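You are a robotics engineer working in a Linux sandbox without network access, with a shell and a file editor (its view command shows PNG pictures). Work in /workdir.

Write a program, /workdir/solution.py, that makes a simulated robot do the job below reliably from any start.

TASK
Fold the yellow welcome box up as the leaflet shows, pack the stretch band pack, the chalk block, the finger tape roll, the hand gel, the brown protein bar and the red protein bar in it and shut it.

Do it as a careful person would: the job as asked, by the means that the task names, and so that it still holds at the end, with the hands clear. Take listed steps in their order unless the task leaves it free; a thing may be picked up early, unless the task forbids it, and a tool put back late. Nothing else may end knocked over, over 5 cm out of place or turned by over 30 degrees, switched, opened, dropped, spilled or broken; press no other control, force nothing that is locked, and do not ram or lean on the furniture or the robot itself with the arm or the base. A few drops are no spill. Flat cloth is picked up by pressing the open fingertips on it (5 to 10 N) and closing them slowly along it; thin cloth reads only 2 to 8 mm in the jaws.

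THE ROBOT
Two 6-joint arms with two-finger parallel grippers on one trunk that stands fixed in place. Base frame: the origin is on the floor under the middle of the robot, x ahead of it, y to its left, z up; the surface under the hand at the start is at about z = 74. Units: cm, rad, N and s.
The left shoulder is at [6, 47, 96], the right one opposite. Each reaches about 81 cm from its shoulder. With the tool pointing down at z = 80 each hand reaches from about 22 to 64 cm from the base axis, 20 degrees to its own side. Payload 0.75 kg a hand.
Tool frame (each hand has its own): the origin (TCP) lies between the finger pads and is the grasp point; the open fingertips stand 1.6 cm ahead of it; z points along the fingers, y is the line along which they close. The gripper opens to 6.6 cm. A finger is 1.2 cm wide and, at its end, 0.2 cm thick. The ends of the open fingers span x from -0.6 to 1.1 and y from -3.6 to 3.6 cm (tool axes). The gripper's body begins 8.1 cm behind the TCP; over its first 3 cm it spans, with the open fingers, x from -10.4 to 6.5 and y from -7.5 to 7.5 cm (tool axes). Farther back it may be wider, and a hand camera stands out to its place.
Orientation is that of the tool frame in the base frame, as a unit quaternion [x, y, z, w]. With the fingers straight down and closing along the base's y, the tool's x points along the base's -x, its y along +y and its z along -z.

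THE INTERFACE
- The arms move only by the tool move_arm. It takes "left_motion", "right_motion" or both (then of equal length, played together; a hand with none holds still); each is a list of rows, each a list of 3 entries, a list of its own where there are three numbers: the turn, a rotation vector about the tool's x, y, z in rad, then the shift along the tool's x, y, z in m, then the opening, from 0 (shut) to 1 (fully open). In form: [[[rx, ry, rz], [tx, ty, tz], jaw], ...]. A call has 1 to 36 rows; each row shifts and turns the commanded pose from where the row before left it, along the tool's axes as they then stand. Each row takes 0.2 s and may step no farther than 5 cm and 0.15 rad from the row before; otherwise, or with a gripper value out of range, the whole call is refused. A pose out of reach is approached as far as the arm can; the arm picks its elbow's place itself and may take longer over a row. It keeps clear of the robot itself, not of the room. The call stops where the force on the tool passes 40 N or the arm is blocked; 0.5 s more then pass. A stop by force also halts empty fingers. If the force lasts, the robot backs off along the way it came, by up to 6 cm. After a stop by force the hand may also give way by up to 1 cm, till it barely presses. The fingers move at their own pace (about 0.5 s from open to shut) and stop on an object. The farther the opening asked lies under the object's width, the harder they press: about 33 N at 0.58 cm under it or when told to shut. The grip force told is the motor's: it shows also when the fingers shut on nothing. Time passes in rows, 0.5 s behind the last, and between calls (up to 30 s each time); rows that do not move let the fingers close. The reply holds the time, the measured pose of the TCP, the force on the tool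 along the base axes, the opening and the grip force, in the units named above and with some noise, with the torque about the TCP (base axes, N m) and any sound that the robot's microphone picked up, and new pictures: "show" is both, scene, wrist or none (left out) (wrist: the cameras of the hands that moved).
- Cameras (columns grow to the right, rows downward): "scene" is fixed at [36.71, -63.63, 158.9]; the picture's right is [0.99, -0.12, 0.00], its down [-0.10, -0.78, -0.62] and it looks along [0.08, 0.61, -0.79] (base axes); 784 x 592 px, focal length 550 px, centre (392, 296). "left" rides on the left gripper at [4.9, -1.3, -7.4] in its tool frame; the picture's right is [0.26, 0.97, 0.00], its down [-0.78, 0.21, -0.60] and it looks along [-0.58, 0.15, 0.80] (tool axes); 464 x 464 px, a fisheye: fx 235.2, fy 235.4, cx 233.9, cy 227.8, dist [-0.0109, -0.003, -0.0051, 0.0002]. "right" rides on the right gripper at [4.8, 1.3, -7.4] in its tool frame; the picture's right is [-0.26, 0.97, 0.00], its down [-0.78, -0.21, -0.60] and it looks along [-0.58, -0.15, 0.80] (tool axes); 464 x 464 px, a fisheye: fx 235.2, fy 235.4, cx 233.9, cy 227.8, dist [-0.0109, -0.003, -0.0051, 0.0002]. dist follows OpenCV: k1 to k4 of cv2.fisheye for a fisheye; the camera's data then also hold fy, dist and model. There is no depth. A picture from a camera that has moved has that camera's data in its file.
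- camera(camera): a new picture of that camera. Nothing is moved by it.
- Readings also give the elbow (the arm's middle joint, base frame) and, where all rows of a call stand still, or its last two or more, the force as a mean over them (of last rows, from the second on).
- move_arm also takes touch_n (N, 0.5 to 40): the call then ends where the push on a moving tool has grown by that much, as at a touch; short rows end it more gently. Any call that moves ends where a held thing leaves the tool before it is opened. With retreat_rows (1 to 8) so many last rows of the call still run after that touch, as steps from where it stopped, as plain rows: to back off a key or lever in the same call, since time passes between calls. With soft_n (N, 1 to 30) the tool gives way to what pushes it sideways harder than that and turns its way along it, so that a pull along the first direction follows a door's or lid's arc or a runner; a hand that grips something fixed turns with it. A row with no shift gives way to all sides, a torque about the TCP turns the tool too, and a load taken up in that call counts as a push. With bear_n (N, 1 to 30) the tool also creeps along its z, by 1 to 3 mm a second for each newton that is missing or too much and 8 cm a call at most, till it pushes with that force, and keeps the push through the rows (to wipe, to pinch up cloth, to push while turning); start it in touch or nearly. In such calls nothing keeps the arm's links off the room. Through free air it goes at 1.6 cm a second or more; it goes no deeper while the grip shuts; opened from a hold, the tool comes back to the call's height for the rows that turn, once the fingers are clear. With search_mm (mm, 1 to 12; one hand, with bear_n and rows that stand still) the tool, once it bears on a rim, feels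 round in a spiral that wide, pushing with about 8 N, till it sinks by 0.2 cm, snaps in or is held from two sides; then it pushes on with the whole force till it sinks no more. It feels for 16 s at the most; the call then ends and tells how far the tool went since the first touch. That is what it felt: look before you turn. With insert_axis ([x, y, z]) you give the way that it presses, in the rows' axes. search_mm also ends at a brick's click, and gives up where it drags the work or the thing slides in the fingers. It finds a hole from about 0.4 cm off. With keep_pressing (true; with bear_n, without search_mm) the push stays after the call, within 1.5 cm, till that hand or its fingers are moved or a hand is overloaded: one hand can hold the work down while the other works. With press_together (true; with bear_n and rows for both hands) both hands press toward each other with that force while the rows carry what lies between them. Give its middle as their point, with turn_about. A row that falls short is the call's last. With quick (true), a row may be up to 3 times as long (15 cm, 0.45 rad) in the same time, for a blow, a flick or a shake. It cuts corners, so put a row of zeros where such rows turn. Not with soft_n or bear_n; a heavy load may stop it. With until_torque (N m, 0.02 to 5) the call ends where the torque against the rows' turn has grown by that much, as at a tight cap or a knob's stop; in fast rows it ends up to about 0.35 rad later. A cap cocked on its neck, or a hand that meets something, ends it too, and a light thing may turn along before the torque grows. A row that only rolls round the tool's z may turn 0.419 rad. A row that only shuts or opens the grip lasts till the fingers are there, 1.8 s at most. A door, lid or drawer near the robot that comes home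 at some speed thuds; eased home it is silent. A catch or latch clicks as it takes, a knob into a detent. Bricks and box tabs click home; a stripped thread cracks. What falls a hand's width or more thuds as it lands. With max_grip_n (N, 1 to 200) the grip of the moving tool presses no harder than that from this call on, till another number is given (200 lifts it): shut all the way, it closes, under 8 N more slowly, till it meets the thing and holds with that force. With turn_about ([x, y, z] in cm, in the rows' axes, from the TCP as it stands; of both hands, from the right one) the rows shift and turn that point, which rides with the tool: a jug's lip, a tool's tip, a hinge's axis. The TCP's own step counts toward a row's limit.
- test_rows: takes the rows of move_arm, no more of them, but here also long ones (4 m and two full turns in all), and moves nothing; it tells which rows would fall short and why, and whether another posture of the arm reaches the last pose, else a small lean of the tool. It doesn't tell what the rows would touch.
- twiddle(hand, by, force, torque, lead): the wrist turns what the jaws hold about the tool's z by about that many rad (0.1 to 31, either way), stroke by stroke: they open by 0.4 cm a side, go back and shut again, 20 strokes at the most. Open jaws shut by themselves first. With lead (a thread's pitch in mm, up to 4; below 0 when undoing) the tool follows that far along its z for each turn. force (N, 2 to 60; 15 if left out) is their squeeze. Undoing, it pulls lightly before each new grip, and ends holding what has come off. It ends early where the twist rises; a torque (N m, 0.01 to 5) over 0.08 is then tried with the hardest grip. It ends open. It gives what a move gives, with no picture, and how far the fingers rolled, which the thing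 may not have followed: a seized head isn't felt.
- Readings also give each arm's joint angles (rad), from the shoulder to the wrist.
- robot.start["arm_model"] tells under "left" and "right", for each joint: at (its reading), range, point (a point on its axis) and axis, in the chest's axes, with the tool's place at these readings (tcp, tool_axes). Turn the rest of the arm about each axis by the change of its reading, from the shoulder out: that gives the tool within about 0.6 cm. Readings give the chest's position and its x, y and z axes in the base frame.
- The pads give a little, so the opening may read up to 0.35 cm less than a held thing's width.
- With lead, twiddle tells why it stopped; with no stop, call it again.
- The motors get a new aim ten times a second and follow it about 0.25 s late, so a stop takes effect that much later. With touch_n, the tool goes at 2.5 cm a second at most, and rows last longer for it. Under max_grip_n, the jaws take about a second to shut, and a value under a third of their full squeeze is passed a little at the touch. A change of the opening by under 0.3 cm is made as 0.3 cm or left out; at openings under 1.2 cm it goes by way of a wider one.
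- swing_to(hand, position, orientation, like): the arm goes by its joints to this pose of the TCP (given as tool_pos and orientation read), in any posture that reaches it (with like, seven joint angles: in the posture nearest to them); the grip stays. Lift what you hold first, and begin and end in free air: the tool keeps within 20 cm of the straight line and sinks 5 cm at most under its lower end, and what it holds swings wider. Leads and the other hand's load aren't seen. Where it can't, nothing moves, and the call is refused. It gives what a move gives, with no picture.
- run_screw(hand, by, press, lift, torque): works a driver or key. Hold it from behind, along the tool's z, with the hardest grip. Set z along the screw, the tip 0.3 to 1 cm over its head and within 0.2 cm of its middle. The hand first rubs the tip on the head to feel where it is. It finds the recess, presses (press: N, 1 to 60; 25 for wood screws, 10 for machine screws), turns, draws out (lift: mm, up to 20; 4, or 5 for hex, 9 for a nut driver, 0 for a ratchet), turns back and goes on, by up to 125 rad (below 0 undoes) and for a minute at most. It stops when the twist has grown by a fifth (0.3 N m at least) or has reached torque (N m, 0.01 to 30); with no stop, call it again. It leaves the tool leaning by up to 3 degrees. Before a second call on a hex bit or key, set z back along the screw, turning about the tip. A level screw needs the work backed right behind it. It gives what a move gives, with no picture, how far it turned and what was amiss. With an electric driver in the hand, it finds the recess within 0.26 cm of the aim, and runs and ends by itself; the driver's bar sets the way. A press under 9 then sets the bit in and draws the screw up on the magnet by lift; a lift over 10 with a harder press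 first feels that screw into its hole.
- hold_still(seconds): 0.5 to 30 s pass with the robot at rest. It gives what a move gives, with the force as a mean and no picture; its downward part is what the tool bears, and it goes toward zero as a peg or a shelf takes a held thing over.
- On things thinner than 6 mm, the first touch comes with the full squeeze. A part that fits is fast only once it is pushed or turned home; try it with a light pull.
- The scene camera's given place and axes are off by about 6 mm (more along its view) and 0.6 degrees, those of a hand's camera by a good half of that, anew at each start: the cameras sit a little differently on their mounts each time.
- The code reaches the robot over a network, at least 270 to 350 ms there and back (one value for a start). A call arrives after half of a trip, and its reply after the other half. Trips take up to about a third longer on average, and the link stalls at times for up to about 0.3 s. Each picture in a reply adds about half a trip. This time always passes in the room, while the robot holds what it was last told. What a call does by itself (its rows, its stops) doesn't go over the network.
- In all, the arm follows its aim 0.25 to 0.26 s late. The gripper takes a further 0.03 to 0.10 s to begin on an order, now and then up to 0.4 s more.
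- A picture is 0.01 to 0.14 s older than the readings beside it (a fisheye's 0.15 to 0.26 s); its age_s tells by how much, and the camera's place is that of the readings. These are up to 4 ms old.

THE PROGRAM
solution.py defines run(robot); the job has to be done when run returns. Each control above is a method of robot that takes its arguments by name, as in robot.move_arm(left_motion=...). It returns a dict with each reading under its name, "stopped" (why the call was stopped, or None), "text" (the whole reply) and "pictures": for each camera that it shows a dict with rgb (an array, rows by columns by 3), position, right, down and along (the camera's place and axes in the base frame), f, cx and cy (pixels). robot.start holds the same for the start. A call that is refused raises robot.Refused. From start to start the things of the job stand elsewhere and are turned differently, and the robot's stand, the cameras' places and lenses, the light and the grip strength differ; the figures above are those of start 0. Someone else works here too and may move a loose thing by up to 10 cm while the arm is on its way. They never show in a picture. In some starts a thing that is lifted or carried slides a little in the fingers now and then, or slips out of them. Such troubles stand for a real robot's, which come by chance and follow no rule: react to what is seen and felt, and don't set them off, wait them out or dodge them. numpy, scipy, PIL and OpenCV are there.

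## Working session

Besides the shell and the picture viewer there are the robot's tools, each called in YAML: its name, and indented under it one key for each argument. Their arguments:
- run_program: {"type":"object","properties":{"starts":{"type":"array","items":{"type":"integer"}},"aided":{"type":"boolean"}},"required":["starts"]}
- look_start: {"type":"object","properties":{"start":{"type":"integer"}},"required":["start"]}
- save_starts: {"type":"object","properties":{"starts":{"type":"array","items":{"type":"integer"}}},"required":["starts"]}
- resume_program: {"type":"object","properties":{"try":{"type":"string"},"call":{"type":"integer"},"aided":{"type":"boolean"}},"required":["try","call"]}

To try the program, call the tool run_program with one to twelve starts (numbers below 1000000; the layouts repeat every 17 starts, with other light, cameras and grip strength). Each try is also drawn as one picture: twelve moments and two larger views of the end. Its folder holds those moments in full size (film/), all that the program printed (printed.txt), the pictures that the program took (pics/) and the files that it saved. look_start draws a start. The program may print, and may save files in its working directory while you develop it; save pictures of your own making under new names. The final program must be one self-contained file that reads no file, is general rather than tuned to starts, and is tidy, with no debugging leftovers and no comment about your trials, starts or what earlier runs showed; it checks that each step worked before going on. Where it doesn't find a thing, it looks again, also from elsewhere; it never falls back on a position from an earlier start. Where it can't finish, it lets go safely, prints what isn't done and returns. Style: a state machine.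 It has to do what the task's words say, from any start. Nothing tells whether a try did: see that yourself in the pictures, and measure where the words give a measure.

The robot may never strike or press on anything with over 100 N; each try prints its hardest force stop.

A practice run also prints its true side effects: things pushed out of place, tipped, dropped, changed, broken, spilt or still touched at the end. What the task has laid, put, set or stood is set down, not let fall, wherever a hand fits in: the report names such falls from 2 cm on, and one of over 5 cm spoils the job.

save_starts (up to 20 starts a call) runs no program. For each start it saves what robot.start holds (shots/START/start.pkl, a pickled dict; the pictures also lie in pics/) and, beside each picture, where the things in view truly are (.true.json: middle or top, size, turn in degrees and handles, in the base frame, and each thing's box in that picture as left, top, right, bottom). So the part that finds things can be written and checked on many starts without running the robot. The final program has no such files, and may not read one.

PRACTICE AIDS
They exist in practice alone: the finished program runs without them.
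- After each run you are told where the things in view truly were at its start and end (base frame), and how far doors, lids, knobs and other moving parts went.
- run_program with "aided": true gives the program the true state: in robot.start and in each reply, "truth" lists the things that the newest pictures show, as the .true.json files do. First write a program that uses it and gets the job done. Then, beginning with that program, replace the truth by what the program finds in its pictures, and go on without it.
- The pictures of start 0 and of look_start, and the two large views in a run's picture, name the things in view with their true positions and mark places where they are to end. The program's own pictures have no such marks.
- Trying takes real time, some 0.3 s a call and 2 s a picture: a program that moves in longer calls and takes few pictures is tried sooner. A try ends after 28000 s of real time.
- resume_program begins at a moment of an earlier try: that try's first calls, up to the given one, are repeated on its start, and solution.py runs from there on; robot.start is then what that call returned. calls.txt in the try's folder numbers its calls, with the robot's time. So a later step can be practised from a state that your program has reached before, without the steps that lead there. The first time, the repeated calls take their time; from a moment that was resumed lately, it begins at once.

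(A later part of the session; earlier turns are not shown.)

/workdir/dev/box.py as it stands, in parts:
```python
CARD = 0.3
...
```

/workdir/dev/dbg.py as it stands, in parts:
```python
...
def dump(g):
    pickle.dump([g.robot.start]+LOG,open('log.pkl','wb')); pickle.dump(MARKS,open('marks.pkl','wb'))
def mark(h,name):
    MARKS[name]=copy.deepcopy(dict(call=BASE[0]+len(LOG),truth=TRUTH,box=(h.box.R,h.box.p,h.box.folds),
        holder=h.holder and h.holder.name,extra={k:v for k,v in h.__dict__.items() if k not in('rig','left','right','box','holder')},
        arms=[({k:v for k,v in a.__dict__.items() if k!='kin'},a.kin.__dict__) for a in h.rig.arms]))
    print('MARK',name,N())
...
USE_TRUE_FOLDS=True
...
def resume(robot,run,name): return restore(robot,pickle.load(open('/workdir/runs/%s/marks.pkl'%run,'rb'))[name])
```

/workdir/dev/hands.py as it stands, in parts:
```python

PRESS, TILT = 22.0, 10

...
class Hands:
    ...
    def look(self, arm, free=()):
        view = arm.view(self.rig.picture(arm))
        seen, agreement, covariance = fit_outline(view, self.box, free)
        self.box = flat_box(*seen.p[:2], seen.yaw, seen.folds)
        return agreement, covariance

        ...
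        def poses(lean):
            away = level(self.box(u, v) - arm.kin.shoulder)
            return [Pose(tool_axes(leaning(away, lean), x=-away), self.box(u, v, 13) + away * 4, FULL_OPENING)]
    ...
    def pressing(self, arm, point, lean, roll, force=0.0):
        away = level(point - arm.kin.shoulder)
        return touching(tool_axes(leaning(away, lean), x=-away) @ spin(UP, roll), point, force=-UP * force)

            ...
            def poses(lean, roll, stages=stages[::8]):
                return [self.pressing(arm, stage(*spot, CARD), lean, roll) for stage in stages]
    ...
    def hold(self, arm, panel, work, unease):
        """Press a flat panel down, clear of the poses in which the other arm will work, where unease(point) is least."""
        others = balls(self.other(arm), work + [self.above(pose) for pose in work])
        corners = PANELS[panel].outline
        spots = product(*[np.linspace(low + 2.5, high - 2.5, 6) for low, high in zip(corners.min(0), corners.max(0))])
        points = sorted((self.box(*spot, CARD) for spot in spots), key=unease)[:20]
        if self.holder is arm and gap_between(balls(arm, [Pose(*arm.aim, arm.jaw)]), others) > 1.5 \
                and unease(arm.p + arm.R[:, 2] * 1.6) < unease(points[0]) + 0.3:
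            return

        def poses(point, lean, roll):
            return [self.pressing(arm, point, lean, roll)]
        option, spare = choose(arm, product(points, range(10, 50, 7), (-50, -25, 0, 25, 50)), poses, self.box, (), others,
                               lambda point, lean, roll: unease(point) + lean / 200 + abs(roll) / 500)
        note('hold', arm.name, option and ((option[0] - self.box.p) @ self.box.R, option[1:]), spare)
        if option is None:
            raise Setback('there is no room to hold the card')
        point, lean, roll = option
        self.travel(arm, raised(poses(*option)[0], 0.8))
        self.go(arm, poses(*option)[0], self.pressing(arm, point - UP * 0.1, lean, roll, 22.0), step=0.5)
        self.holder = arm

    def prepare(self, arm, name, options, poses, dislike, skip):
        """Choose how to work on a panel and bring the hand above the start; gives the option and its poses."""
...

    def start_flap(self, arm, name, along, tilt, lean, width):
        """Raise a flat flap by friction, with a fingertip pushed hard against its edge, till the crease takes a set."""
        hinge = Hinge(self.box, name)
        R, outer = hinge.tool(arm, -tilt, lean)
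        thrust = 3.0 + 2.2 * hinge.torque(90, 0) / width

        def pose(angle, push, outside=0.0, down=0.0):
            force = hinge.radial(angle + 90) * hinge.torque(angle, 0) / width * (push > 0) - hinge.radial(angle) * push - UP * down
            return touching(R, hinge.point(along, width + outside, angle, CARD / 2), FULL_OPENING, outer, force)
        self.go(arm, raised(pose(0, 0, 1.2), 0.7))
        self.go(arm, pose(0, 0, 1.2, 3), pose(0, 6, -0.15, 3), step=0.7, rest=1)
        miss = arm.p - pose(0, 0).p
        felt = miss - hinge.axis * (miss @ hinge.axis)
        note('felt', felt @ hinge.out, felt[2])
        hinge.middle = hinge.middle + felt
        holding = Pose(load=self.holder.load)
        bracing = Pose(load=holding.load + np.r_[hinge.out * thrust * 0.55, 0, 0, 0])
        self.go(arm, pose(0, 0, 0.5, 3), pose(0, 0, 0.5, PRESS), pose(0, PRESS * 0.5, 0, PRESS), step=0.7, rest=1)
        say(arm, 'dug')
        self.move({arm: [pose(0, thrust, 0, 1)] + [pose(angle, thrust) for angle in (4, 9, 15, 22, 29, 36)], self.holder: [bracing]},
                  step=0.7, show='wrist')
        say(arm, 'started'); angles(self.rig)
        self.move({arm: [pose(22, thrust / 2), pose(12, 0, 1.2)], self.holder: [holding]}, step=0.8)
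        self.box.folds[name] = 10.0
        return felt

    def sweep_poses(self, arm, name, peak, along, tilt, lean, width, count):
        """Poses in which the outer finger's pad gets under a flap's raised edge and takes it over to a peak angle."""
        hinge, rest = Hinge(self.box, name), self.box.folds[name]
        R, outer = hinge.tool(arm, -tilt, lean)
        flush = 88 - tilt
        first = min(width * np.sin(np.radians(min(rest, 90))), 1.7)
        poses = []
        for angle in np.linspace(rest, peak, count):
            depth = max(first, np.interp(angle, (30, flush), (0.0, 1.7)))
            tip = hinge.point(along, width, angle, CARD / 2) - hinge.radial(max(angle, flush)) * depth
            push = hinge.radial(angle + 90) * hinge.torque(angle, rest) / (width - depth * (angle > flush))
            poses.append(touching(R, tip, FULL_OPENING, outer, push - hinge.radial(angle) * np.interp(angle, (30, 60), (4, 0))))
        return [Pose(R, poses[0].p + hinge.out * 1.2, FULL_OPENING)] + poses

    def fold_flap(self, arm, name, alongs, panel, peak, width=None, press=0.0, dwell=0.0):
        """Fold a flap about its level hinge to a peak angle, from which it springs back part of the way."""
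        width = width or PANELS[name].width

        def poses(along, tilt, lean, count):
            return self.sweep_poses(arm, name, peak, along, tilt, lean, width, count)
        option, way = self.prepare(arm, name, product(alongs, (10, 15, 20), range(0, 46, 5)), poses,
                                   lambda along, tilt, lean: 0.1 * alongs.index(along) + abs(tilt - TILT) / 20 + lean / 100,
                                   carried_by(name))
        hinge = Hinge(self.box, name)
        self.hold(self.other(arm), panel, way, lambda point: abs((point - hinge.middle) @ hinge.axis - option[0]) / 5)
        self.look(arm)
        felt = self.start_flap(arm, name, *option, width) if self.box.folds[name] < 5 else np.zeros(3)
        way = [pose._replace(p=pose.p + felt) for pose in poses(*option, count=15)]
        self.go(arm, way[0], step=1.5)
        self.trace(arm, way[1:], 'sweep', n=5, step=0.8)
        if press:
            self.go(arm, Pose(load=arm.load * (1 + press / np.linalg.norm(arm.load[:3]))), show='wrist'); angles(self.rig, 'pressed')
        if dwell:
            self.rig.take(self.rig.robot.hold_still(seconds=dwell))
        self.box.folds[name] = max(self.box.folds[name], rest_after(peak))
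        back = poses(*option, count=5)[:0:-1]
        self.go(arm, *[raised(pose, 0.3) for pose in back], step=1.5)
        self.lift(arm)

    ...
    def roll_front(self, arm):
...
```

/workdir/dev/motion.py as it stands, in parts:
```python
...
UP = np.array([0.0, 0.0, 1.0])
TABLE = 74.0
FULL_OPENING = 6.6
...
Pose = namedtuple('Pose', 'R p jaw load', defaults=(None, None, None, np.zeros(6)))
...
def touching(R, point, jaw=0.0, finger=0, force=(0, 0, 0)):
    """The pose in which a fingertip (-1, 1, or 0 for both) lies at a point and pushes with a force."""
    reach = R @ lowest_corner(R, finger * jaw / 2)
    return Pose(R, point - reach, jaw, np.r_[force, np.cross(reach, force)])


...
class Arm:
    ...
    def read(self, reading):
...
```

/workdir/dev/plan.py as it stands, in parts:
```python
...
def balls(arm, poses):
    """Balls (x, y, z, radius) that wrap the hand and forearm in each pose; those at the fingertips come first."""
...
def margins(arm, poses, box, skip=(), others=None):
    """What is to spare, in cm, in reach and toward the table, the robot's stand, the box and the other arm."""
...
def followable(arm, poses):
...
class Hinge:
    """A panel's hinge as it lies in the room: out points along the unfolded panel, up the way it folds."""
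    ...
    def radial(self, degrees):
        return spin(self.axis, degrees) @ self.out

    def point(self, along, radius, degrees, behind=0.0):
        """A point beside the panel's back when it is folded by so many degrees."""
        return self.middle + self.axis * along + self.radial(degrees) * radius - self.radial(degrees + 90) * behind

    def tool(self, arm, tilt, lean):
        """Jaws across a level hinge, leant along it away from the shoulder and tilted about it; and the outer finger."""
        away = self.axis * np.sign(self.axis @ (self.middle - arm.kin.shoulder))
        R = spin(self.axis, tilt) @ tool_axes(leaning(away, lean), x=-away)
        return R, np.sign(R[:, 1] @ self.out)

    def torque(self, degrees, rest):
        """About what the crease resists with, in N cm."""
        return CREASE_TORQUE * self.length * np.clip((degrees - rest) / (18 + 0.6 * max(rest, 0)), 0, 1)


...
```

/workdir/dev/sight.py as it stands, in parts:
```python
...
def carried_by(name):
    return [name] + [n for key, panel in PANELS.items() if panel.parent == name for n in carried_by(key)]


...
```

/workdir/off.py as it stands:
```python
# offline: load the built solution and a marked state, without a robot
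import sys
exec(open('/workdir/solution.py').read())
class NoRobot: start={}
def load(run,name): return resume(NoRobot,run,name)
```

resume_program:
  try: "026_start0"
  call: 53
  aided: true

```text
start 0: the program ran to its end; ended at 403 s after 92 calls; force stops 0; side effects: wb box is still touched; picture: runs/027_start0/film.png
truly, at the start (base frame, cm): yellow welcome box middle [43.5, -4.7, 74.1], turned 175.0 degrees; stretch band pack middle [49.8, 33.3, 75.0], turned 0.0 degrees; yellow welcome box inside top [43.4, -4.9, 74.3], turned 175.0 degrees; chalk block middle [46.4, 23.7, 75.1], turned -64.0 degrees; finger tape roll middle [63.5, 34.5, 75.2], turned -74.0 degrees; hand gel middle [57.1, 26.1, 75.0], turned -20.0 degrees; brown protein bar middle [32.9, 22.7, 74.9], turned -3.0 degrees; red protein bar middle [36.6, 33.2, 74.9], turned -24.0 degrees; yellow welcome box right side middle [30.1, -3.5, 74.1], turned to 0.0 degrees (shut 90.0, open 0.0); yellow welcome box right front ear middle [31.2, 7.7, 74.1], turned to -0.0 degrees (shut 90.0, open 0.0); yellow welcome box right back ear middle [29.1, -14.7, 74.1], turned to 0.0 degrees (shut 90.0, open 0.0); yellow welcome box front wall middle [44.6, 6.6, 74.1], turned to -0.0 degrees (shut 90.0, open 0.0); yellow welcome box wall top middle [44.8, 9.7, 74.1], turned to -0.0 degrees (shut 90.0, open 0.0); small yellow plate middle [56.5, 40.5, 78.6], turned 0.0 degrees; medium green plate middle [56.5, 44.9, 79.6], turned 0.0 degrees; yellow welcome box inner wall middle [45.1, 12.7, 74.1], turned to -0.0 degrees (shut 90.0, open 0.0)
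truly, at the end (base frame, cm): yellow welcome box middle [38.1, -6.2, 74.1], turned -170.0 degrees; stretch band pack middle [49.8, 33.3, 75.0], turned 0.0 degrees; yellow welcome box inside top [38.1, -6.3, 74.3], turned -170.0 degrees; chalk block middle [46.4, 23.7, 75.1], turned -64.0 degrees; finger tape roll middle [63.5, 34.5, 75.2], turned -74.0 degrees; hand gel middle [57.1, 26.1, 75.0], turned -20.0 degrees; brown protein bar middle [32.9, 22.7, 74.9], turned -3.0 degrees; red protein bar middle [36.6, 33.2, 74.9], turned -24.0 degrees; yellow welcome box left back ear middle [47.4, -13.0, 77.1], turned to 88.7 degrees (shut 90.0, open 0.0); yellow welcome box right front ear middle [28.7, 0.6, 77.1], turned to 88.8 degrees (shut 90.0, open 0.0); yellow welcome box back wall middle [40.1, -17.4, 74.1], turned to 0.1 degrees (shut 90.0, open 0.0); yellow welcome box left side middle [48.7, -4.2, 76.9], turned to 85.9 degrees (shut 90.0, open 0.0); yellow welcome box right back ear middle [31.8, -15.8, 77.1], turned to 89.3 degrees (shut 90.0, open 0.0); yellow welcome box right side middle [27.4, -8.1, 76.9], turned to 85.7 degrees (shut 90.0, open 0.0); yellow welcome box left front ear middle [44.3, 3.5, 77.1], turned to 88.5 degrees (shut 90.0, open 0.0); yellow welcome box front wall middle [36.0, 5.1, 74.2], turned to 0.1 degrees (shut 90.0, open 0.0)
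truly, parts that move: yellow welcome box right side turns from 90 (shut) to 0 (open) degrees: 0 at the start, 0 to 143.3 on the way, 85.7 at the end; yellow welcome box right front ear turns from 90 (shut) to 0 (open) degrees: -0 at the start, -19.5 to 149 on the way, 88.8 at the end; yellow welcome box right back ear turns from 90 (shut) to 0 (open) degrees: 0 at the start, -7.4 to 150 on the way, 89.3 at the end; yellow welcome box front wall turns from 90 (shut) to 0 (open) degrees: -0 at the start, -0 to 0.2 on the way, 0.1 at the end; yellow welcome box wall top turns from 90 (shut) to 0 (open) degrees: -0 at the start, -0 to 0.2 on the way, 0.2 at the end; yellow welcome box inner wall turns from 90 (shut) to 0 (open) degrees: -0 at the start, -0 to -0 on the way, 0 at the end; yellow welcome box lid turns from 90 (shut) to 0 (open) degrees: 0 at the start, 0 to 0 on the way, 0 at the end; yellow welcome box back wall turns from 90 (shut) to 0 (open) degrees: -0 at the start, -0 to 0.1 on the way, 0.1 at the end
6 
   T  43.0 -5.3 -17/0 fbe=-8 ffe=-8 fs=85 ns=28
#65 l sweep d [-0.7   0.37 -0.69] F [-9.  6. -3.] op 6.6 
   T  43.0 -5.3 -17/0 fbe=-8 ffe=-8 fs=85 ns=37
#66 l sweep d [ 0.13 -0.12  0.46] F [-9.  8.  2.] op 6.6 
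   T  43.0 -5.4 -17/0 fbe=-8 ffe=-8 fs=85 ns=98
#67 l sweep d [ 0.03 -0.04  0.49] F [-10.  11.   8.] op 6.6 
   T  43.0 -5.4 -17/0 fbe=-8 ffe=-8 fs=85 nfe=-4 ns=137
   T pressed 43.0 -5.4 -17/0 fbe=-8 ffe=-8 fs=85 nfe=-12 ns=141
   V [43.02 -5.39] -17.4 q 0.88 {} sd [0.06 0.13] [0.3]   T  43.0 -5.4 -17/0 fbe=-8 ffe=-8 fs=85 nbe=-7 nfe=-8 ns=85
MARK near #72
   V [40.73 -6.06] -1.6 q 0.97 {} sd [0.08 0.11] [0.3]   T  40.9 -6.0 -1/0 fbe=-8 fs=84 nfe=-8 ns=80
   V [39.11 -6.37] 5.9 q 0.99 {} sd [0.1  0.12] [0.3]   T  39.2 -6.4 6/0 fbe=-8 fs=84 nfe=-8 ns=80
   V [38.35 -6.44] 9.8 q 0.99 {} sd [0.1  0.12] [0.3]   T  38.5 -6.5 10/0 fbe=-8 fs=84 nfe=-8 ns=80
MARK moved #94
#94 far back ear right (0, 1) 2.16
#95 hold left (array([-1.63,  1.23,  0.3 ]), (24, 25)) 1.76
   V [38.47 -6.72] 10.0 q 0.98 {} sd [0.05 0.11] [0.2]   T  38.5 -6.5 10/0 fbe=-8 fs=84 nbe=-7 nfe=-8 ns=80
#100 r gripped d [-0.04 -0.2  -0.33] F [-2. -1.  2.] op 0.2 
   V [38.19 -6.45] 9.9 q 1.00 {} sd [0.06 0.07] [0.3]   T  38.5 -6.5 11/0 fbe=89 fs=86 nbe=-7 nfe=-8 ns=80
MARK far back ear #106
#106 near back ear right (0, 1) 3.45
#107 hold left (array([4.89, 3.69, 0.3 ]), (24, -25)) 1.54
   V [38.13 -5.92] 10.5 q 0.95 {} sd [0.08 0.15] [0.3]   T  38.4 -6.4 11/0 fbe=89 ffe=-8 fs=86 nbe=-7 ns=80
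#113 r gripped d [0.06 0.17 0.11] F [1. 1. 3.] op 0.22 
   V [38.56 -6.05] 9.1 q 0.85 {} sd [0.05 0.08] [0.2]   T  38.4 -6.3 10/0 fbe=89 ffe=-8 fs=86 nbe=89 ns=85
MARK near back ear #119
#119 far front ear left (15, -1) 2.23
#121 hold right (array([-1.63, -1.23,  0.3 ]), (17, 50)) 2.12
   V [38.3  -6.06] 10.1 q 0.97 {} sd [0.08 0.14] [0.4]   T  38.4 -6.2 11/0 fbe=89 ffe=-8 fs=86 nbe=89 nfe=-8 ns=85
#126 l gripped d [-0.24  0.03 -0.05] F [-0.  1.  5.] op 0.31 
   V [38.08 -6.28] 10.9 q 0.93 {} sd [0.06 0.07] [0.3]   T  38.2 -6.2 11/0 fbe=89 ffe=89 fs=86 nbe=89 ns=85
MARK far front ear #132
#132 near front ear left (0, 1) -0.02
#133 hold right (array([ 1.63, -3.69,  0.3 ]), (10, 25)) 1.6
   V [37.94 -6.25] 10.7 q 0.90 {} sd [0.05 0.05] [0.3]   T  38.2 -6.2 11/0 fbe=89 ffe=89 fs=86 nbe=89 nfe=-8 ns=85
#139 l gripped d [-0.13  0.17 -0.06] F [ 1. -0.  4.] op 0.23 
   V [37.96 -6.16] 10.0 q 0.93 {} sd [0.07 0.08] [0.3]   T  38.1 -6.2 10/0 fbe=89 ffe=88 fs=86 nbe=89 nfe=89 ns=86
MARK near front ear #145
```

```bash
cd /workdir && grep -n "felt\|dug\|started\|hold\|near side" runs/027_start0/printed.txt | head -8; cat > dev/e9.py <<'EOF'
def run(robot):
    h=resume(robot,'027_start0','near front ear'); g=h.rig; L,R=g.arms
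    try:
        h.fold_flap(L,'front',[0,2,-2],'base',90,width=11.5); h.look(L); mark(h,'front')
        h.roll_front(L); h.look(L); mark(h,'rolled')
    finally: dump(g)
EOF
./mk.sh motion.py box.py sight.py plan.py hands.py dbg.py e9.py
```

```text
1:#53 near side left (3, 10, 0) 1.5
2:#55 hold right (array([ 8.15, -1.23,  0.3 ]), (31, 50)) 1.21
4:#60 felt -0.15 0.11
5:#61 l dug d [-0.11  0.26 -0.02] F [-16.  11.  25.] op 6.6 
6:#62 l started d [-0.35  0.29 -0.74] F [-13.   6.  -3.] op 6.6 
22:#95 hold left (array([-1.63,  1.23,  0.3 ]), (24, 25)) 1.76
28:#107 hold left (array([4.89, 3.69, 0.3 ]), (24, -25)) 1.54
34:#121 hold right (array([-1.63, -1.23,  0.3 ]), (17, 50)) 2.12
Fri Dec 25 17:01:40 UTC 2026
```

resume_program:
  try: "027_start0"
  call: 145
  aided: true

```text
start 0: the program crashed; ended at 448 s after 17 calls; force stops 0; side effects: wb box is still touched; picture: runs/028_start0/film.png
truly, at the start (base frame, cm): yellow welcome box middle [43.5, -4.7, 74.1], turned 175.0 degrees; stretch band pack middle [49.8, 33.3, 75.0], turned 0.0 degrees; yellow welcome box inside top [43.4, -4.9, 74.3], turned 175.0 degrees; chalk block middle [46.4, 23.7, 75.1], turned -64.0 degrees; finger tape roll middle [63.5, 34.5, 75.2], turned -74.0 degrees; hand gel middle [57.1, 26.1, 75.0], turned -20.0 degrees; brown protein bar middle [32.9, 22.7, 74.9], turned -3.0 degrees; red protein bar middle [36.6, 33.2, 74.9], turned -24.0 degrees; yellow welcome box right side middle [30.1, -3.5, 74.1], turned to 0.0 degrees (shut 90.0, open 0.0); yellow welcome box right front ear middle [31.2, 7.7, 74.1], turned to -0.0 degrees (shut 90.0, open 0.0); yellow welcome box right back ear middle [29.1, -14.7, 74.1], turned to 0.0 degrees (shut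 90.0, open 0.0); yellow welcome box front wall middle [44.6, 6.6, 74.1], turned to -0.0 degrees (shut 90.0, open 0.0); yellow welcome box wall top middle [44.8, 9.7, 74.1], turned to -0.0 degrees (shut 90.0, open 0.0); small yellow plate middle [56.5, 40.5, 78.6], turned 0.0 degrees; medium green plate middle [56.5, 44.9, 79.6], turned 0.0 degrees; yellow welcome box inner wall middle [45.1, 12.7, 74.1], turned to -0.0 degrees (shut 90.0, open 0.0)
truly, at the end (base frame, cm): yellow welcome box middle [38.0, -6.6, 74.1], turned -170.0 degrees; stretch band pack middle [49.8, 33.3, 75.0], turned 0.0 degrees; yellow welcome box inside top [38.0, -6.7, 74.3], turned -170.0 degrees; chalk block middle [46.4, 23.7, 75.1], turned -64.0 degrees; finger tape roll middle [63.5, 34.5, 75.2], turned -74.0 degrees; hand gel middle [57.1, 26.1, 75.0], turned -20.0 degrees; brown protein bar middle [32.9, 22.7, 74.9], turned -3.0 degrees; red protein bar middle [36.6, 33.2, 74.9], turned -24.0 degrees; yellow welcome box back wall middle [40.0, -17.8, 74.1], turned to 0.2 degrees (shut 90.0, open 0.0); yellow welcome box left back ear middle [47.3, -13.4, 77.1], turned to 88.6 degrees (shut 90.0, open 0.0); yellow welcome box right back ear middle [31.7, -16.2, 77.1], turned to 89.3 degrees (shut 90.0, open 0.0); yellow welcome box left side middle [48.6, -4.6, 76.9], turned to 85.8 degrees (shut 90.0, open 0.0); yellow welcome box wall top middle [35.3, 7.7, 74.6], turned to 7.3 degrees (shut 90.0, open 0.0); yellow welcome box inner wall middle [34.8, 10.6, 75.1], turned to -1.6 degrees (shut 90.0, open 0.0); yellow welcome box front wall middle [35.9, 4.7, 74.3], turned to 3.8 degrees (shut 90.0, open 0.0); yellow welcome box left front ear middle [44.2, 3.1, 77.1], turned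 to 88.5 degrees (shut 90.0, open 0.0)
truly, parts that move: yellow welcome box right side turns from 90 (shut) to 0 (open) degrees: 0 at the start, 0 to 143.3 on the way, 85.6 at the end; yellow welcome box right front ear turns from 90 (shut) to 0 (open) degrees: -0 at the start, -19.5 to 149 on the way, 88.7 at the end; yellow welcome box right back ear turns from 90 (shut) to 0 (open) degrees: 0 at the start, -7.4 to 150 on the way, 89.3 at the end; yellow welcome box front wall turns from 90 (shut) to 0 (open) degrees: -0 at the start, -0 to 10.7 on the way, 3.8 at the end; yellow welcome box wall top turns from 90 (shut) to 0 (open) degrees: -0 at the start, -1.5 to 12.4 on the way, 7.3 at the end; yellow welcome box inner wall turns from 90 (shut) to 0 (open) degrees: -0 at the start, -1.6 to 12 on the way, -1.6 at the end; yellow welcome box left side turns from 90 (shut) to 0 (open) degrees: 85.3 at the start, 84.5 to 91.9 on the way, 85.8 at the end; yellow welcome box back wall turns from 90 (shut) to 0 (open) degrees: 0.1 at the start, 0 to 0.2 on the way, 0.2 at the end
#145 front left (0, 10, 0) 3.16
#146 hold right (array([ 1.63, -6.15,  0.3 ]), (17, 25)) 1.52
   V [37.68 -6.36] 9.9 q 0.98 {} sd [0.15 0.05] [0.4]   T  38.0 -6.3 10/0 fbe=89 fs=86 nbe=89 ns=86
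#152 felt -0.1 0.1
#153 l dug d [-0.22  0.27 -0.06] F [-8. 22. 28.] op 6.6 
#154 l started d [-0.7  -1.22  0.31] F [-1.  1. -3.] op 6.58 
   T  37.9 -6.4 11/0 fbe=89 fs=86 front=4 inner=-1 nbe=89 nfe=89 rim=-2
#157 l sweep d [ 0.06  0.85 -0.29] F [-4. 11. -0.] op 6.6 
   T  37.9 -6.5 11/0 fbe=89 ffe=88 fs=86 front=11 inner=12 nbe=89 rim=12
#158 l sweep d [-0.29 -0.27  0.34] F [-5.  7.  0.] op 6.58 
   T  38.0 -6.6 10/0 fbe=89 ffe=88 fs=86 front=4 nbe=89 nfe=89 rim=7
#159 l sweep d [-0.46 -0.37  0.26] F [-7. 10. -0.] op 6.58 
   T  38.0 -6.6 10/0 fbe=89 ffe=88 fs=86 front=4 nbe=89 nfe=89 ns=86
   V [37.55 -5.02] 10.0 q 0.39 {} sd [0.14 0.07] [0.6]   T  38.0 -6.6 10/0 fbe=89 ffe=88 fs=86 front=4 inner=-2 nbe=89 rim=7
MARK front #162
#162 roll left None -inf
Traceback (most recent call last):
  File "solution.py", line 1057, in run
    h.roll_front(L); h.look(L); mark(h,'rolled')
    ~~~~~~~~~~~~^^^
  File "solution.py", line 975, in roll_front
    option, way = self.prepare(arm, 'roll', product((0, -2, 2), range(0, 31, 5)), poses,
                  ~~~~~~~~~~~~^^^^^^^^^^^^^^^^^^^^^^^^^^^^^^^^^^^^^^^^^^^^^^^^^^^^^^^^^^
  File "solution.py", line 850, in prepare
    raise Setback(f'the {name} is out of reach')
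<run_path>.Setback: the roll is out of reach
```

```bash
cd /workdir && python3 - <<'EOF'
s=open('dev/hands.py').read()
s=s.replace("thrust = 3.0 + 2.2 * hinge.torque(90, 0) / width","thrust = 10.0 if width < 8 else 4.5")
s=s.replace("pose(0, 6, -0.15, 3)","pose(0, thrust * 0.6, -0.15, 3)")
s=s.replace("pose(0, PRESS * 0.5, 0, PRESS)","pose(0, thrust + 1, 0, PRESS)")
s=s.replace("self.box.folds[name] = 10.0\n","self.box.folds[name] = np.degrees(0.9 / width)\n")
s=s.replace("if self.box.folds[name] < 5 else","if self.box.folds[name] < 3 else")
s=s.replace("""            poses.append(touching(R, tip, FULL_OPENING, outer, push - hinge.radial(angle) * np.interp(angle, (30, 60), (4, 0))))
        return [Pose(R, poses[0].p + hinge.out * 1.2, FULL_OPENING)] + poses""",
"""            thrust = -hinge.radial(angle) * np.interp(angle, (30, 60), (4, 0)) - UP * 3 * (tip[2] < TABLE + 0.3)
            poses.append(touching(R, tip, FULL_OPENING, outer, push + thrust))
        return [Pose(R, poses[0].p + hinge.out * 1.2, FULL_OPENING, poses[0].load * [0, 0, 1, 0, 0, 0])] + poses""")
s=s.replace("abs(tilt - TILT) / 20","abs(tilt - (10 if width < 8 else 20)) / 20").replace("PRESS, TILT = 22.0, 10","PRESS = 22.0")
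open('dev/hands.py','w').write(s)
EOF
./mk.sh motion.py box.py sight.py plan.py hands.py dbg.py e9.py
```

```text
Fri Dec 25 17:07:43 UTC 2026
```

resume_program:
  try: "027_start0"
  call: 145
  aided: true

```text
start 0: the program crashed; ended at 442 s after 14 calls; force stops 0; side effects: wb box is still touched; picture: runs/029_start0/film.png
truly, at the start (base frame, cm): yellow welcome box middle [43.5, -4.7, 74.1], turned 175.0 degrees; stretch band pack middle [49.8, 33.3, 75.0], turned 0.0 degrees; yellow welcome box inside top [43.4, -4.9, 74.3], turned 175.0 degrees; chalk block middle [46.4, 23.7, 75.1], turned -64.0 degrees; finger tape roll middle [63.5, 34.5, 75.2], turned -74.0 degrees; hand gel middle [57.1, 26.1, 75.0], turned -20.0 degrees; brown protein bar middle [32.9, 22.7, 74.9], turned -3.0 degrees; red protein bar middle [36.6, 33.2, 74.9], turned -24.0 degrees; yellow welcome box right side middle [30.1, -3.5, 74.1], turned to 0.0 degrees (shut 90.0, open 0.0); yellow welcome box right front ear middle [31.2, 7.7, 74.1], turned to -0.0 degrees (shut 90.0, open 0.0); yellow welcome box right back ear middle [29.1, -14.7, 74.1], turned to 0.0 degrees (shut 90.0, open 0.0); yellow welcome box front wall middle [44.6, 6.6, 74.1], turned to -0.0 degrees (shut 90.0, open 0.0); yellow welcome box wall top middle [44.8, 9.7, 74.1], turned to -0.0 degrees (shut 90.0, open 0.0); small yellow plate middle [56.5, 40.5, 78.6], turned 0.0 degrees; medium green plate middle [56.5, 44.9, 79.6], turned 0.0 degrees; yellow welcome box inner wall middle [45.1, 12.7, 74.1], turned to -0.0 degrees (shut 90.0, open 0.0)
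truly, at the end (base frame, cm): yellow welcome box middle [38.0, -6.4, 74.1], turned -170.0 degrees; stretch band pack middle [49.8, 33.3, 75.0], turned 0.0 degrees; yellow welcome box inside top [38.1, -6.5, 74.3], turned -170.0 degrees; chalk block middle [46.4, 23.7, 75.1], turned -64.0 degrees; finger tape roll middle [63.5, 34.5, 75.2], turned -74.0 degrees; hand gel middle [57.1, 26.1, 75.0], turned -20.0 degrees; brown protein bar middle [32.9, 22.7, 74.9], turned -3.0 degrees; red protein bar middle [36.6, 33.2, 74.9], turned -24.0 degrees; yellow welcome box left back ear middle [47.3, -13.2, 77.1], turned to 88.6 degrees (shut 90.0, open 0.0); yellow welcome box back wall middle [40.1, -17.6, 74.1], turned to 0.1 degrees (shut 90.0, open 0.0); yellow welcome box left side middle [48.7, -4.4, 76.9], turned to 85.8 degrees (shut 90.0, open 0.0); yellow welcome box right back ear middle [31.7, -16.0, 77.1], turned to 89.3 degrees (shut 90.0, open 0.0); yellow welcome box left front ear middle [44.3, 3.3, 77.1], turned to 88.5 degrees (shut 90.0, open 0.0); yellow welcome box right side middle [27.3, -8.3, 76.9], turned to 85.7 degrees (shut 90.0, open 0.0); yellow welcome box wall top middle [35.4, 7.9, 74.2], turned to -0.4 degrees (shut 90.0, open 0.0); yellow welcome box front wall middle [36.0, 4.9, 74.2], turned to 0.5 degrees (shut 90.0, open 0.0)
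truly, parts that move: yellow welcome box right side turns from 90 (shut) to 0 (open) degrees: 0 at the start, 0 to 85.7 on the way, 85.7 at the end; yellow welcome box right front ear turns from 90 (shut) to 0 (open) degrees: -0 at the start, -0 to 88.8 on the way, 88.8 at the end; yellow welcome box right back ear turns from 90 (shut) to 0 (open) degrees: 0 at the start, 0 to 89.3 on the way, 89.3 at the end; yellow welcome box front wall turns from 90 (shut) to 0 (open) degrees: -0 at the start, -0 to 12.2 on the way, 0.5 at the end; yellow welcome box wall top turns from 90 (shut) to 0 (open) degrees: -0 at the start, -0.4 to 12.5 on the way, -0.4 at the end; yellow welcome box inner wall turns from 90 (shut) to 0 (open) degrees: -0 at the start, -0.7 to 11.6 on the way, -0.7 at the end; yellow welcome box left back ear turns from 90 (shut) to 0 (open) degrees: 88.7 at the start, 88.6 to 88.7 on the way, 88.6 at the end; yellow welcome box back wall turns from 90 (shut) to 0 (open) degrees: 0.1 at the start, 0.1 to 0.1 on the way, 0.1 at the end
#145 front left (0, 20, 0) 2.67
   V [37.73 -6.26] 9.9 q 0.98 {} sd [0.08 0.04] [0.3]   T  38.1 -6.2 10/0 fbe=89 ffe=88 fs=86 nbe=89 ns=86
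#149 felt -0.08 0.1
#150 l dug d [-0.28  0.34 -0.04] F [-5. 12. 23.] op 6.58 
#151 l started d [-0.33 -0.74  0.33] F [-0.  1. -4.] op 6.58 
   T  38.0 -6.2 10/0 fbe=89 fs=86 nbe=89 nfe=89
#154 l sweep d [-0.06  0.36 -0.15] F [-4.  8. -2.] op 6.6 
   T  38.0 -6.3 10/0 fbe=89 ffe=88 fs=86 front=12 inner=12 nbe=89 rim=12
#155 l sweep d [-0.21 -0.21  0.48] F [-4.  6.  0.] op 6.58 
   T  38.0 -6.3 10/0 fbe=89 ffe=88 fs=86 nbe=89 nfe=89
#156 l sweep d [-0.24 -0.28  0.28] F [-5.  7.  1.] op 6.58 
   T  38.0 -6.4 10/0 fbe=89 ffe=88 fs=86 nbe=89 nfe=89 ns=86
   V [37.05 -5.33] 3.4 q 0.44 {} sd [0.2  0.07] [0.5]   T  38.0 -6.4 10/0 fbe=89 ffe=88 fs=86 nbe=89 ns=86
MARK front #159
#159 roll left None -inf
Traceback (most recent call last):
  File "solution.py", line 1058, in run
    h.roll_front(L); h.look(L); mark(h,'rolled')
    ~~~~~~~~~~~~^^^
  File "solution.py", line 976, in roll_front
    option, way = self.prepare(arm, 'roll', product((0, -2, 2), range(0, 31, 5)), poses,
                  ~~~~~~~~~~~~^^^^^^^^^^^^^^^^^^^^^^^^^^^^^^^^^^^^^^^^^^^^^^^^^^^^^^^^^^
  File "solution.py", line 850, in prepare
    raise Setback(f'the {name} is out of reach')
<run_path>.Setback: the roll is out of reach
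```

```bash
cd /workdir && python3 - <<'EOF'
s=open('dev/hands.py').read()
s=s.replace("np.linspace(low + 2.5, high - 2.5, 6) for low, high in zip(corners.min(0), corners.max(0))","np.linspace(low + 0.15 * (high - low) + 0.5, high - 0.15 * (high - low) - 0.5, 7)\n                          for low, high in zip(corners.min(0), corners.max(0))")
s=s.replace("key=unease)[:20]","key=unease)[:21]")
s=s.replace("thrust = 10.0 if width < 8 else 4.5","thrust = 10.0")
s=s.replace("product(points, range(10, 50, 7), (-50, -25, 0, 25, 50))","product(points, range(10, 50, 7), range(-75, 76, 25))")
open('dev/hands.py','w').write(s)
EOF
cat > dev/e9.py <<'EOF'
def run(robot):
    h=resume(robot,'027_start0','near front ear'); g=h.rig; L,R=g.arms
    try:
        h.fold_flap(L,'rim',[0,2,-2],'front',55,width=6.0); h.look(L); mark(h,'rim')
        h.box.folds.update(front=8,rim=0,inner=0)
        global USE_TRUE_FOLDS; USE_TRUE_FOLDS=False
        h.fold_flap(L,'front',[0,2,-2],'base',90,width=11.2); USE_TRUE_FOLDS=True; h.look(L); mark(h,'front')
        h.roll_front(L); h.look(L); mark(h,'rolled')
    finally: dump(g)
EOF
./mk.sh motion.py box.py sight.py plan.py hands.py dbg.py e9.py; python3 - <<'EOF'
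exec(open('/workdir/off.py').read())
h=load('027_start0','near front ear'); L,R=h.rig.arms
h.travel=lambda *a:None; h.go=lambda *a,**k:None; h.holder=None
poses=lambda along,tilt,lean,count: h.sweep_poses(L,'rim',55,along,tilt,lean,6.0,count)
o,way=h.prepare(L,'rim',product([0,2,-2],(10,15,20),range(0,46,5)),poses,lambda along,tilt,lean:abs(along)/20+abs(tilt-10)/20+lean/100,carried_by('rim'))
hinge=Hinge(h.box,'rim')
h.hold(R,'front',way,lambda point: abs((point - hinge.middle) @ hinge.axis - o[0]) / 5)
EOF
```

```text
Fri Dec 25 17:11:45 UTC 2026
#145 rim left (0, 10, 0) 3.18
#145 hold right None -infTraceback (most recent call last):
  File "<stdin>", line 7, in <module>
  File "<string>", line 840, in hold
Setback: there is no room to hold the card
```

```bash
cd /workdir && python3 - <<'EOF'
exec(open('/workdir/off.py').read())
h=load('027_start0','near front ear'); L,R=h.rig.arms
hinge=Hinge(h.box,'rim')
for jaw,tilt,lean,peak in ((6.6,10,0,36),(2.6,10,0,36),(2.6,20,0,36),(1.5,20,0,36),(1.5,20,0,55),(1.5,30,0,36),(1.5,20,20,36)):
    Rr,outer=hinge.tool(L,-tilt,lean)
    way=[touching(Rr,hinge.point(0,6,a,.15),jaw,outer) for a in (0,peak/2,peak)]
    others=balls(L,way)
    best=[]
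    for u,v,l,r in product((-2,0,2),(9.6,10.5),range(10,50,5),range(-90,91,30)):
        P=[h.pressing(R,h.box(u,v,.3),l,r)]
        m=margins(R,P,h.box,(),others)
        if followable(R,P): best.append((round(m.min(),2),u,v,l,r,m))
    print(jaw,tilt,lean,peak,max(best,key=lambda b:b[0]))
EOF
```

```text
6.6 10 0 36 (np.float64(0.14), -2, 9.6, 30, 90, array([ 8.73,  2.34,  6.09, 27.75,  0.32,  0.14]))
2.6 10 0 36 (np.float64(1.85), 2, 9.6, 35, 30, array([ 7.52,  2.88, 10.08, 25.92,  1.85,  2.38]))
2.6 20 0 36 (np.float64(1.85), 2, 9.6, 35, 30, array([ 7.52,  2.88, 10.08, 25.92,  1.85,  3.52]))
1.5 20 0 36 (np.float64(2.04), 0, 9.6, 15, 60, array([ 3.92,  3.4 ,  9.25, 23.54,  2.08,  2.04]))
1.5 20 0 55 (np.float64(1.85), 2, 9.6, 35, 30, array([ 7.52,  2.88, 10.08, 25.92,  1.85,  3.38]))
1.5 30 0 36 (np.float64(2.6), 0, 9.6, 10, 60, array([ 2.66,  3.57,  9.65, 22.97,  2.6 ,  2.66]))
1.5 20 20 36 (np.float64(1.96), 0, 9.6, 15, 60, array([ 3.92,  3.4 ,  9.25, 23.54,  2.08,  1.96]))
```

```bash
cd /workdir && python3 - <<'EOF'
s=open('dev/hands.py').read()
s=s.replace("def start_flap(self, arm, name, along, tilt, lean, width):","def start_flap(self, arm, name, along, tilt, lean, width, jaw):")
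s=s.replace("hinge.point(along, width + outside, angle, CARD / 2), FULL_OPENING, outer, force)","hinge.point(along, width + outside, angle, CARD / 2), jaw, outer, force)")
s=s.replace("def sweep_poses(self, arm, name, peak, along, tilt, lean, width, count):","def sweep_poses(self, arm, name, peak, along, tilt, lean, width, jaw, count):")
s=s.replace("touching(R, tip, FULL_OPENING, outer, push + thrust)","touching(R, tip, jaw, outer, push + thrust)")
s=s.replace("hinge.out * 1.2, FULL_OPENING,","hinge.out * 1.2, jaw,")
s=s.replace("width=None, press=0.0, dwell=0.0):","width=None, press=0.0, dwell=0.0, jaw=FULL_OPENING, slant=10):")
s=s.replace("along, tilt, lean, width, count)\n        option","along, tilt, lean, width, jaw, count)\n        option")
s=s.replace("abs(tilt - (10 if width < 8 else 20)) / 20","abs(tilt - slant) / 20").replace("*option, width) if","*option, width, jaw) if")
open('dev/hands.py','w').write(s)
EOF
sed -i "s/55,width=6.0)/55,width=6.0,jaw=3.2,slant=20)/; s/90,width=11.2)/90,width=11.2,slant=20)/" dev/e9.py
./mk.sh motion.py box.py sight.py plan.py hands.py dbg.py e9.py
```

```text
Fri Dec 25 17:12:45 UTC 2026
```

resume_program:
  try: "027_start0"
  call: 145
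  aided: true

```text
start 0: the program ran to its end; ended at 504 s after 44 calls; force stops 0; side effects: wb box is still touched; picture: runs/030_start0/film.png
truly, at the start (base frame, cm): yellow welcome box middle [43.5, -4.7, 74.1], turned 175.0 degrees; stretch band pack middle [49.8, 33.3, 75.0], turned 0.0 degrees; yellow welcome box inside top [43.4, -4.9, 74.3], turned 175.0 degrees; chalk block middle [46.4, 23.7, 75.1], turned -64.0 degrees; finger tape roll middle [63.5, 34.5, 75.2], turned -74.0 degrees; hand gel middle [57.1, 26.1, 75.0], turned -20.0 degrees; brown protein bar middle [32.9, 22.7, 74.9], turned -3.0 degrees; red protein bar middle [36.6, 33.2, 74.9], turned -24.0 degrees; yellow welcome box right side middle [30.1, -3.5, 74.1], turned to 0.0 degrees (shut 90.0, open 0.0); yellow welcome box right front ear middle [31.2, 7.7, 74.1], turned to -0.0 degrees (shut 90.0, open 0.0); yellow welcome box right back ear middle [29.1, -14.7, 74.1], turned to 0.0 degrees (shut 90.0, open 0.0); yellow welcome box front wall middle [44.6, 6.6, 74.1], turned to -0.0 degrees (shut 90.0, open 0.0); yellow welcome box wall top middle [44.8, 9.7, 74.1], turned to -0.0 degrees (shut 90.0, open 0.0); small yellow plate middle [56.5, 40.5, 78.6], turned 0.0 degrees; medium green plate middle [56.5, 44.9, 79.6], turned 0.0 degrees; yellow welcome box inner wall middle [45.1, 12.7, 74.1], turned to -0.0 degrees (shut 90.0, open 0.0)
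truly, at the end (base frame, cm): yellow welcome box middle [37.9, -6.5, 74.1], turned -170.0 degrees; stretch band pack middle [49.8, 33.3, 75.0], turned 0.0 degrees; yellow welcome box inside top [38.0, -6.7, 74.3], turned -170.0 degrees; chalk block middle [46.4, 23.7, 75.1], turned -64.0 degrees; finger tape roll middle [63.5, 34.5, 75.2], turned -74.0 degrees; hand gel middle [57.1, 26.1, 75.0], turned -20.0 degrees; brown protein bar middle [32.9, 22.7, 74.9], turned -3.0 degrees; red protein bar middle [36.6, 33.2, 74.9], turned -24.0 degrees; yellow welcome box inner wall middle [36.2, 3.2, 80.8], turned to 34.0 degrees (shut 90.0, open 0.0); yellow welcome box back wall middle [40.0, -17.8, 74.1], turned to 0.2 degrees (shut 90.0, open 0.0); yellow welcome box wall top middle [35.8, 5.4, 78.7], turned to 55.4 degrees (shut 90.0, open 0.0); yellow welcome box left back ear middle [47.2, -13.4, 77.1], turned to 88.6 degrees (shut 90.0, open 0.0); yellow welcome box front wall middle [36.1, 3.7, 76.3], turned to 50.3 degrees (shut 90.0, open 0.0); yellow welcome box right back ear middle [31.6, -16.2, 77.1], turned to 89.2 degrees (shut 90.0, open 0.0); yellow welcome box left front ear middle [44.2, 3.1, 77.1], turned to 88.6 degrees (shut 90.0, open 0.0); yellow welcome box right front ear middle [28.6, 0.3, 77.1], turned to 88.8 degrees (shut 90.0, open 0.0)
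truly, parts that move: yellow welcome box right side turns from 90 (shut) to 0 (open) degrees: 0 at the start, 0 to 85.7 on the way, 85.6 at the end; yellow welcome box right front ear turns from 90 (shut) to 0 (open) degrees: -0 at the start, -0 to 96.2 on the way, 88.8 at the end; yellow welcome box right back ear turns from 90 (shut) to 0 (open) degrees: 0 at the start, 0 to 89.3 on the way, 89.2 at the end; yellow welcome box front wall turns from 90 (shut) to 0 (open) degrees: -0 at the start, -0 to 90.6 on the way, 50.3 at the end; yellow welcome box wall top turns from 90 (shut) to 0 (open) degrees: -0 at the start, -0 to 97.3 on the way, 55.4 at the end; yellow welcome box inner wall turns from 90 (shut) to 0 (open) degrees: -0 at the start, -0.2 to 64.5 on the way, 34 at the end; yellow welcome box left back ear turns from 90 (shut) to 0 (open) degrees: 88.7 at the start, 88.6 to 88.7 on the way, 88.6 at the end; yellow welcome box back wall turns from 90 (shut) to 0 (open) degrees: 0.1 at the start, -0.1 to 0.2 on the way, 0.2 at the end
 ns=86 rim=47
   V [37.57 -6.09] 9.6 q 0.92 {} sd [0.1  0.04] [0.3]   T  38.0 -6.4 10/0 fbe=89 ffe=88 fs=86 inner=1 nfe=89 ns=86 rim=21
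MARK rim #162
#162 front left (0, 20, 0) 2.78
#163 hold right (array([ 0.  , -5.56,  0.3 ]), (10, 25)) 2.14
   V [37.79 -6.69] 9.7 q 0.83 {} sd [0.11 0.04] [0.3]   T  38.0 -6.3 10/0 fbe=89 fs=86 nbe=89 ns=86 rim=21
#169 l sweep d [-0.28 -0.32 -0.06] F [ 0.  1. -7.] op 6.6 
   T  38.0 -6.4 10/0 fbe=89 ffe=88 front=12 inner=5 nbe=89 nfe=89 rim=33
#170 l sweep d [-0.27  0.1   0.04] F [-6.  8. -1.] op 6.6 
   T  38.0 -6.4 10/0 fbe=89 ffe=88 fs=86 front=42 inner=6 nbe=89 rim=35
#171 l sweep d [-0.23  0.02  0.1 ] F [-6.  9.  1.] op 6.6 
   T  38.0 -6.4 10/0 fbe=89 ffe=88 fs=86 front=73 inner=6 nbe=89 rim=36
   V [37.7  -6.16] 9.5 q 0.68 {} sd [0.11 0.05] [0.3]   T  38.0 -6.4 10/0 fbe=89 fs=86 front=35 inner=1 nbe=89 ns=86 rim=22
MARK front #174
#174 roll left (0, 0) 2.35
   V [37.64 -6.49] 9.5 q 1.00 {} sd [0.12 0.12] [0.6]   T  38.0 -6.4 10/0 fbe=89 fs=86 front=35 inner=1 nbe=89 ns=86 rim=22
#178 l roll d [-0.1   0.09 -0.01] F [ 0.  1. -4.] op 0.0 
   T  38.0 -6.4 10/0 fbe=89 ffe=88 fs=86 front=38 inner=1 nbe=89 rim=22
#179 l roll d [-0.2   0.06  0.19] F [-4.  8. -0.] op 0.0 
   T  37.9 -6.4 10/0 fbe=89 ffe=88 fs=86 front=65 inner=4 nbe=89 rim=28
#180 l roll d [-0.32 -0.04 -0.21] F [-5.  8.  2.] op 2.94 
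   T  37.9 -6.4 10/0 fbe=89 ffe=89 front=82 inner=6 nbe=89 nfe=89 rim=36
#181 l roll d [-0.42  0.09 -0.22] F [-4.  8.  6.] op 4.9 
   T  37.9 -6.4 10/0 fbe=89 ffe=93 front=91 inner=11 nbe=89 nfe=93 rim=48
#182 l roll d [-0.38  0.1  -0.34] F [-4.  6.  6.] op 5.6 
   T  37.9 -6.4 10/0 fbe=89 fs=88 front=91 inner=12 nbe=89 nfe=96 rim=81
#183 l roll d [-0.35  0.11 -0.04] F [-1.  0.  8.] op 4.58 
   T  37.9 -6.4 10/0 fbe=89 fs=90 front=88 inner=21 nbe=89 nfe=90 rim=97
#184 l roll d [-0.32 -0.17  0.72] F [ 1. -5. 13.] op 3.23 
   T  37.9 -6.4 10/0 fbe=89 fs=90 front=88 inner=38 nbe=89 nfe=90 rim=97
#185 l roll d [-0.33 -0.4   1.36] F [ 0. -4. 10.] op 1.68 
   T  37.9 -6.5 10/0 fbe=89 fs=90 front=89 inner=64 nbe=89 nfe=90 rim=96
#186 l squeezed d [-0.33 -0.38  1.36] F [-1. -1.  6.] op 1.66 
   T  37.9 -6.5 10/0 fbe=89 fs=90 front=89 inner=64 nbe=89 nfe=90 rim=96
#187 l opened d [-0.19 -0.46  1.37] F [-1. -2.  4.] op 2.99 
   T  37.9 -6.5 10/0 fbe=89 fs=90 front=88 inner=54 nbe=89 nfe=90 rim=93
   V [38.21 -6.51] 8.6 q 0.07 {} sd [0.4  1.37] [1.3]   T  37.9 -6.5 10/0 fbe=89 fs=86 front=50 inner=34 nbe=89 nfe=89 rim=55
MARK rolled #189
```

```bash
cd /workdir && head -c 1500 runs/030_start0/printed.txt
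```

```text
#145 rim left (0, 20, 0) 2.69
#146 hold right (array([ 0.  , 10.45,  0.3 ]), (31, 25)) 0.84
   V [37.68 -6.31] 9.9 q 0.99 {} sd [0.11 0.04] [0.3]   T  38.0 -6.2 10/0 fbe=89 ffe=88 fs=86 nfe=89 ns=86
#152 felt -0.22 0.12
#153 l dug d [-0.23  0.38 -0.04] F [-7. 20. 26.] op 3.38 
#154 l started d [-0.14 -0.08 -0.02] F [-4. 13. -1.] op 3.32 
   T  38.0 -6.3 10/0 fbe=89 ffe=88 fs=86 inner=15 nfe=89 ns=86 rim=24
#157 l sweep d [-0.17  0.25 -0.32] F [-3.  8. -4.] op 3.26 
   T  38.0 -6.4 10/0 fbe=89 ffe=88 fs=86 inner=4 nfe=89 ns=86 rim=14
#158 l sweep d [-0.13  0.16 -0.05] F [-4.  8. -3.] op 3.28 
   T  38.0 -6.4 10/0 fbe=89 ffe=88 fs=86 inner=13 nfe=89 ns=86 rim=25
#159 l sweep d [-0.02 -0.15  0.43] F [-6. 10.  2.] op 3.23 
   T  38.0 -6.4 10/0 fbe=89 ffe=88 fs=86 inner=14 nfe=89 ns=86 rim=47
   V [37.57 -6.09] 9.6 q 0.92 {} sd [0.1  0.04] [0.3]   T  38.0 -6.4 10/0 fbe=89 ffe=88 fs=86 inner=1 nfe=89 ns=86 rim=21
MARK rim #162
#162 front left (0, 20, 0) 2.78
#163 hold right (array([ 0.  , -5.56,  0.3 ]), (10, 25)) 2.14
   V [37.79 -6.69] 9.7 q 0.83 {} sd [0.11 0.04] [0.3]   T  38.0 -6.3 10/0 fbe=89 fs=86 nbe=89 ns=86 rim=21
#169 l sweep d [-0.28 -0.32 -0.06] F [ 0.  1. -7.] op 6.6 
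   T  38.0 -6.4 10/0 fbe=89 ffe=88 front=12 inner=5 nbe=89 nfe=89 rim=33
#170 l sweep d [-0.27  0.1   0.04] F [-6.  8. -1.] op 6.6 
   T  38.0 -6.4 10/0 fbe=89 ffe=88 fs=86 front=42 inner=6 nbe=89 rim=35
#171 l sweep d [-0.23  0.02  0.1 ] F [-6.  9.  1.] op 6.6 
   T  38.0 -6.4 10/0 fbe=89 ffe=88 fs=86 f
```

```bash
cd /workdir && ls runs/030_start0/pics | grep png | tail -14; python3 - <<'EOF'
import pickle
log=pickle.load(open('runs/030_start0/log.pkl','rb'))
for e in log[-5:-2]:
    print([l for l in e['text'].split('\n') if 'left' in l and ('grip' in l or 'open' in l or 'tool_pos' in l)], e['stopped'])
import cv2,numpy as np
e=log[-4]
ims=[cv2.resize(e['pictures'][k]['rgb'],None,fx=1.5,fy=1.5,interpolation=cv2.INTER_CUBIC) for k in ('left',)]
s=e['pictures']['scene']['rgb'][200:432,220:452]
ims.append(cv2.resize(s,(696,696),interpolation=cv2.INTER_CUBIC))
cv2.imwrite('v/a.png',(255*(np.hstack(ims)/255.)**0.7).astype(np.uint8)[...,::-1])
print(e['pictures'].keys())
EOF
```

```text
225_scene.png
226_left.png
226_scene.png
227_left.png
227_scene.png
228_left.png
228_scene.png
229_left.png
229_scene.png
230_left.png
230_scene.png
231_left.png
231_scene.png
233_left.png
['left_tool_pos: [36.53, 1.61, 78.97]', 'left_opening: 1.68', 'left_gripper_force: 33.5'] None
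['left_tool_pos: [36.53, 1.63, 78.97]', 'left_opening: 1.66', 'left_gripper_force: 32.5'] None
['left_tool_pos: [36.68, 1.56, 78.98]', 'left_opening: 2.99', 'left_gripper_force: 0.4'] None
dict_keys(['scene', 'left'])
```

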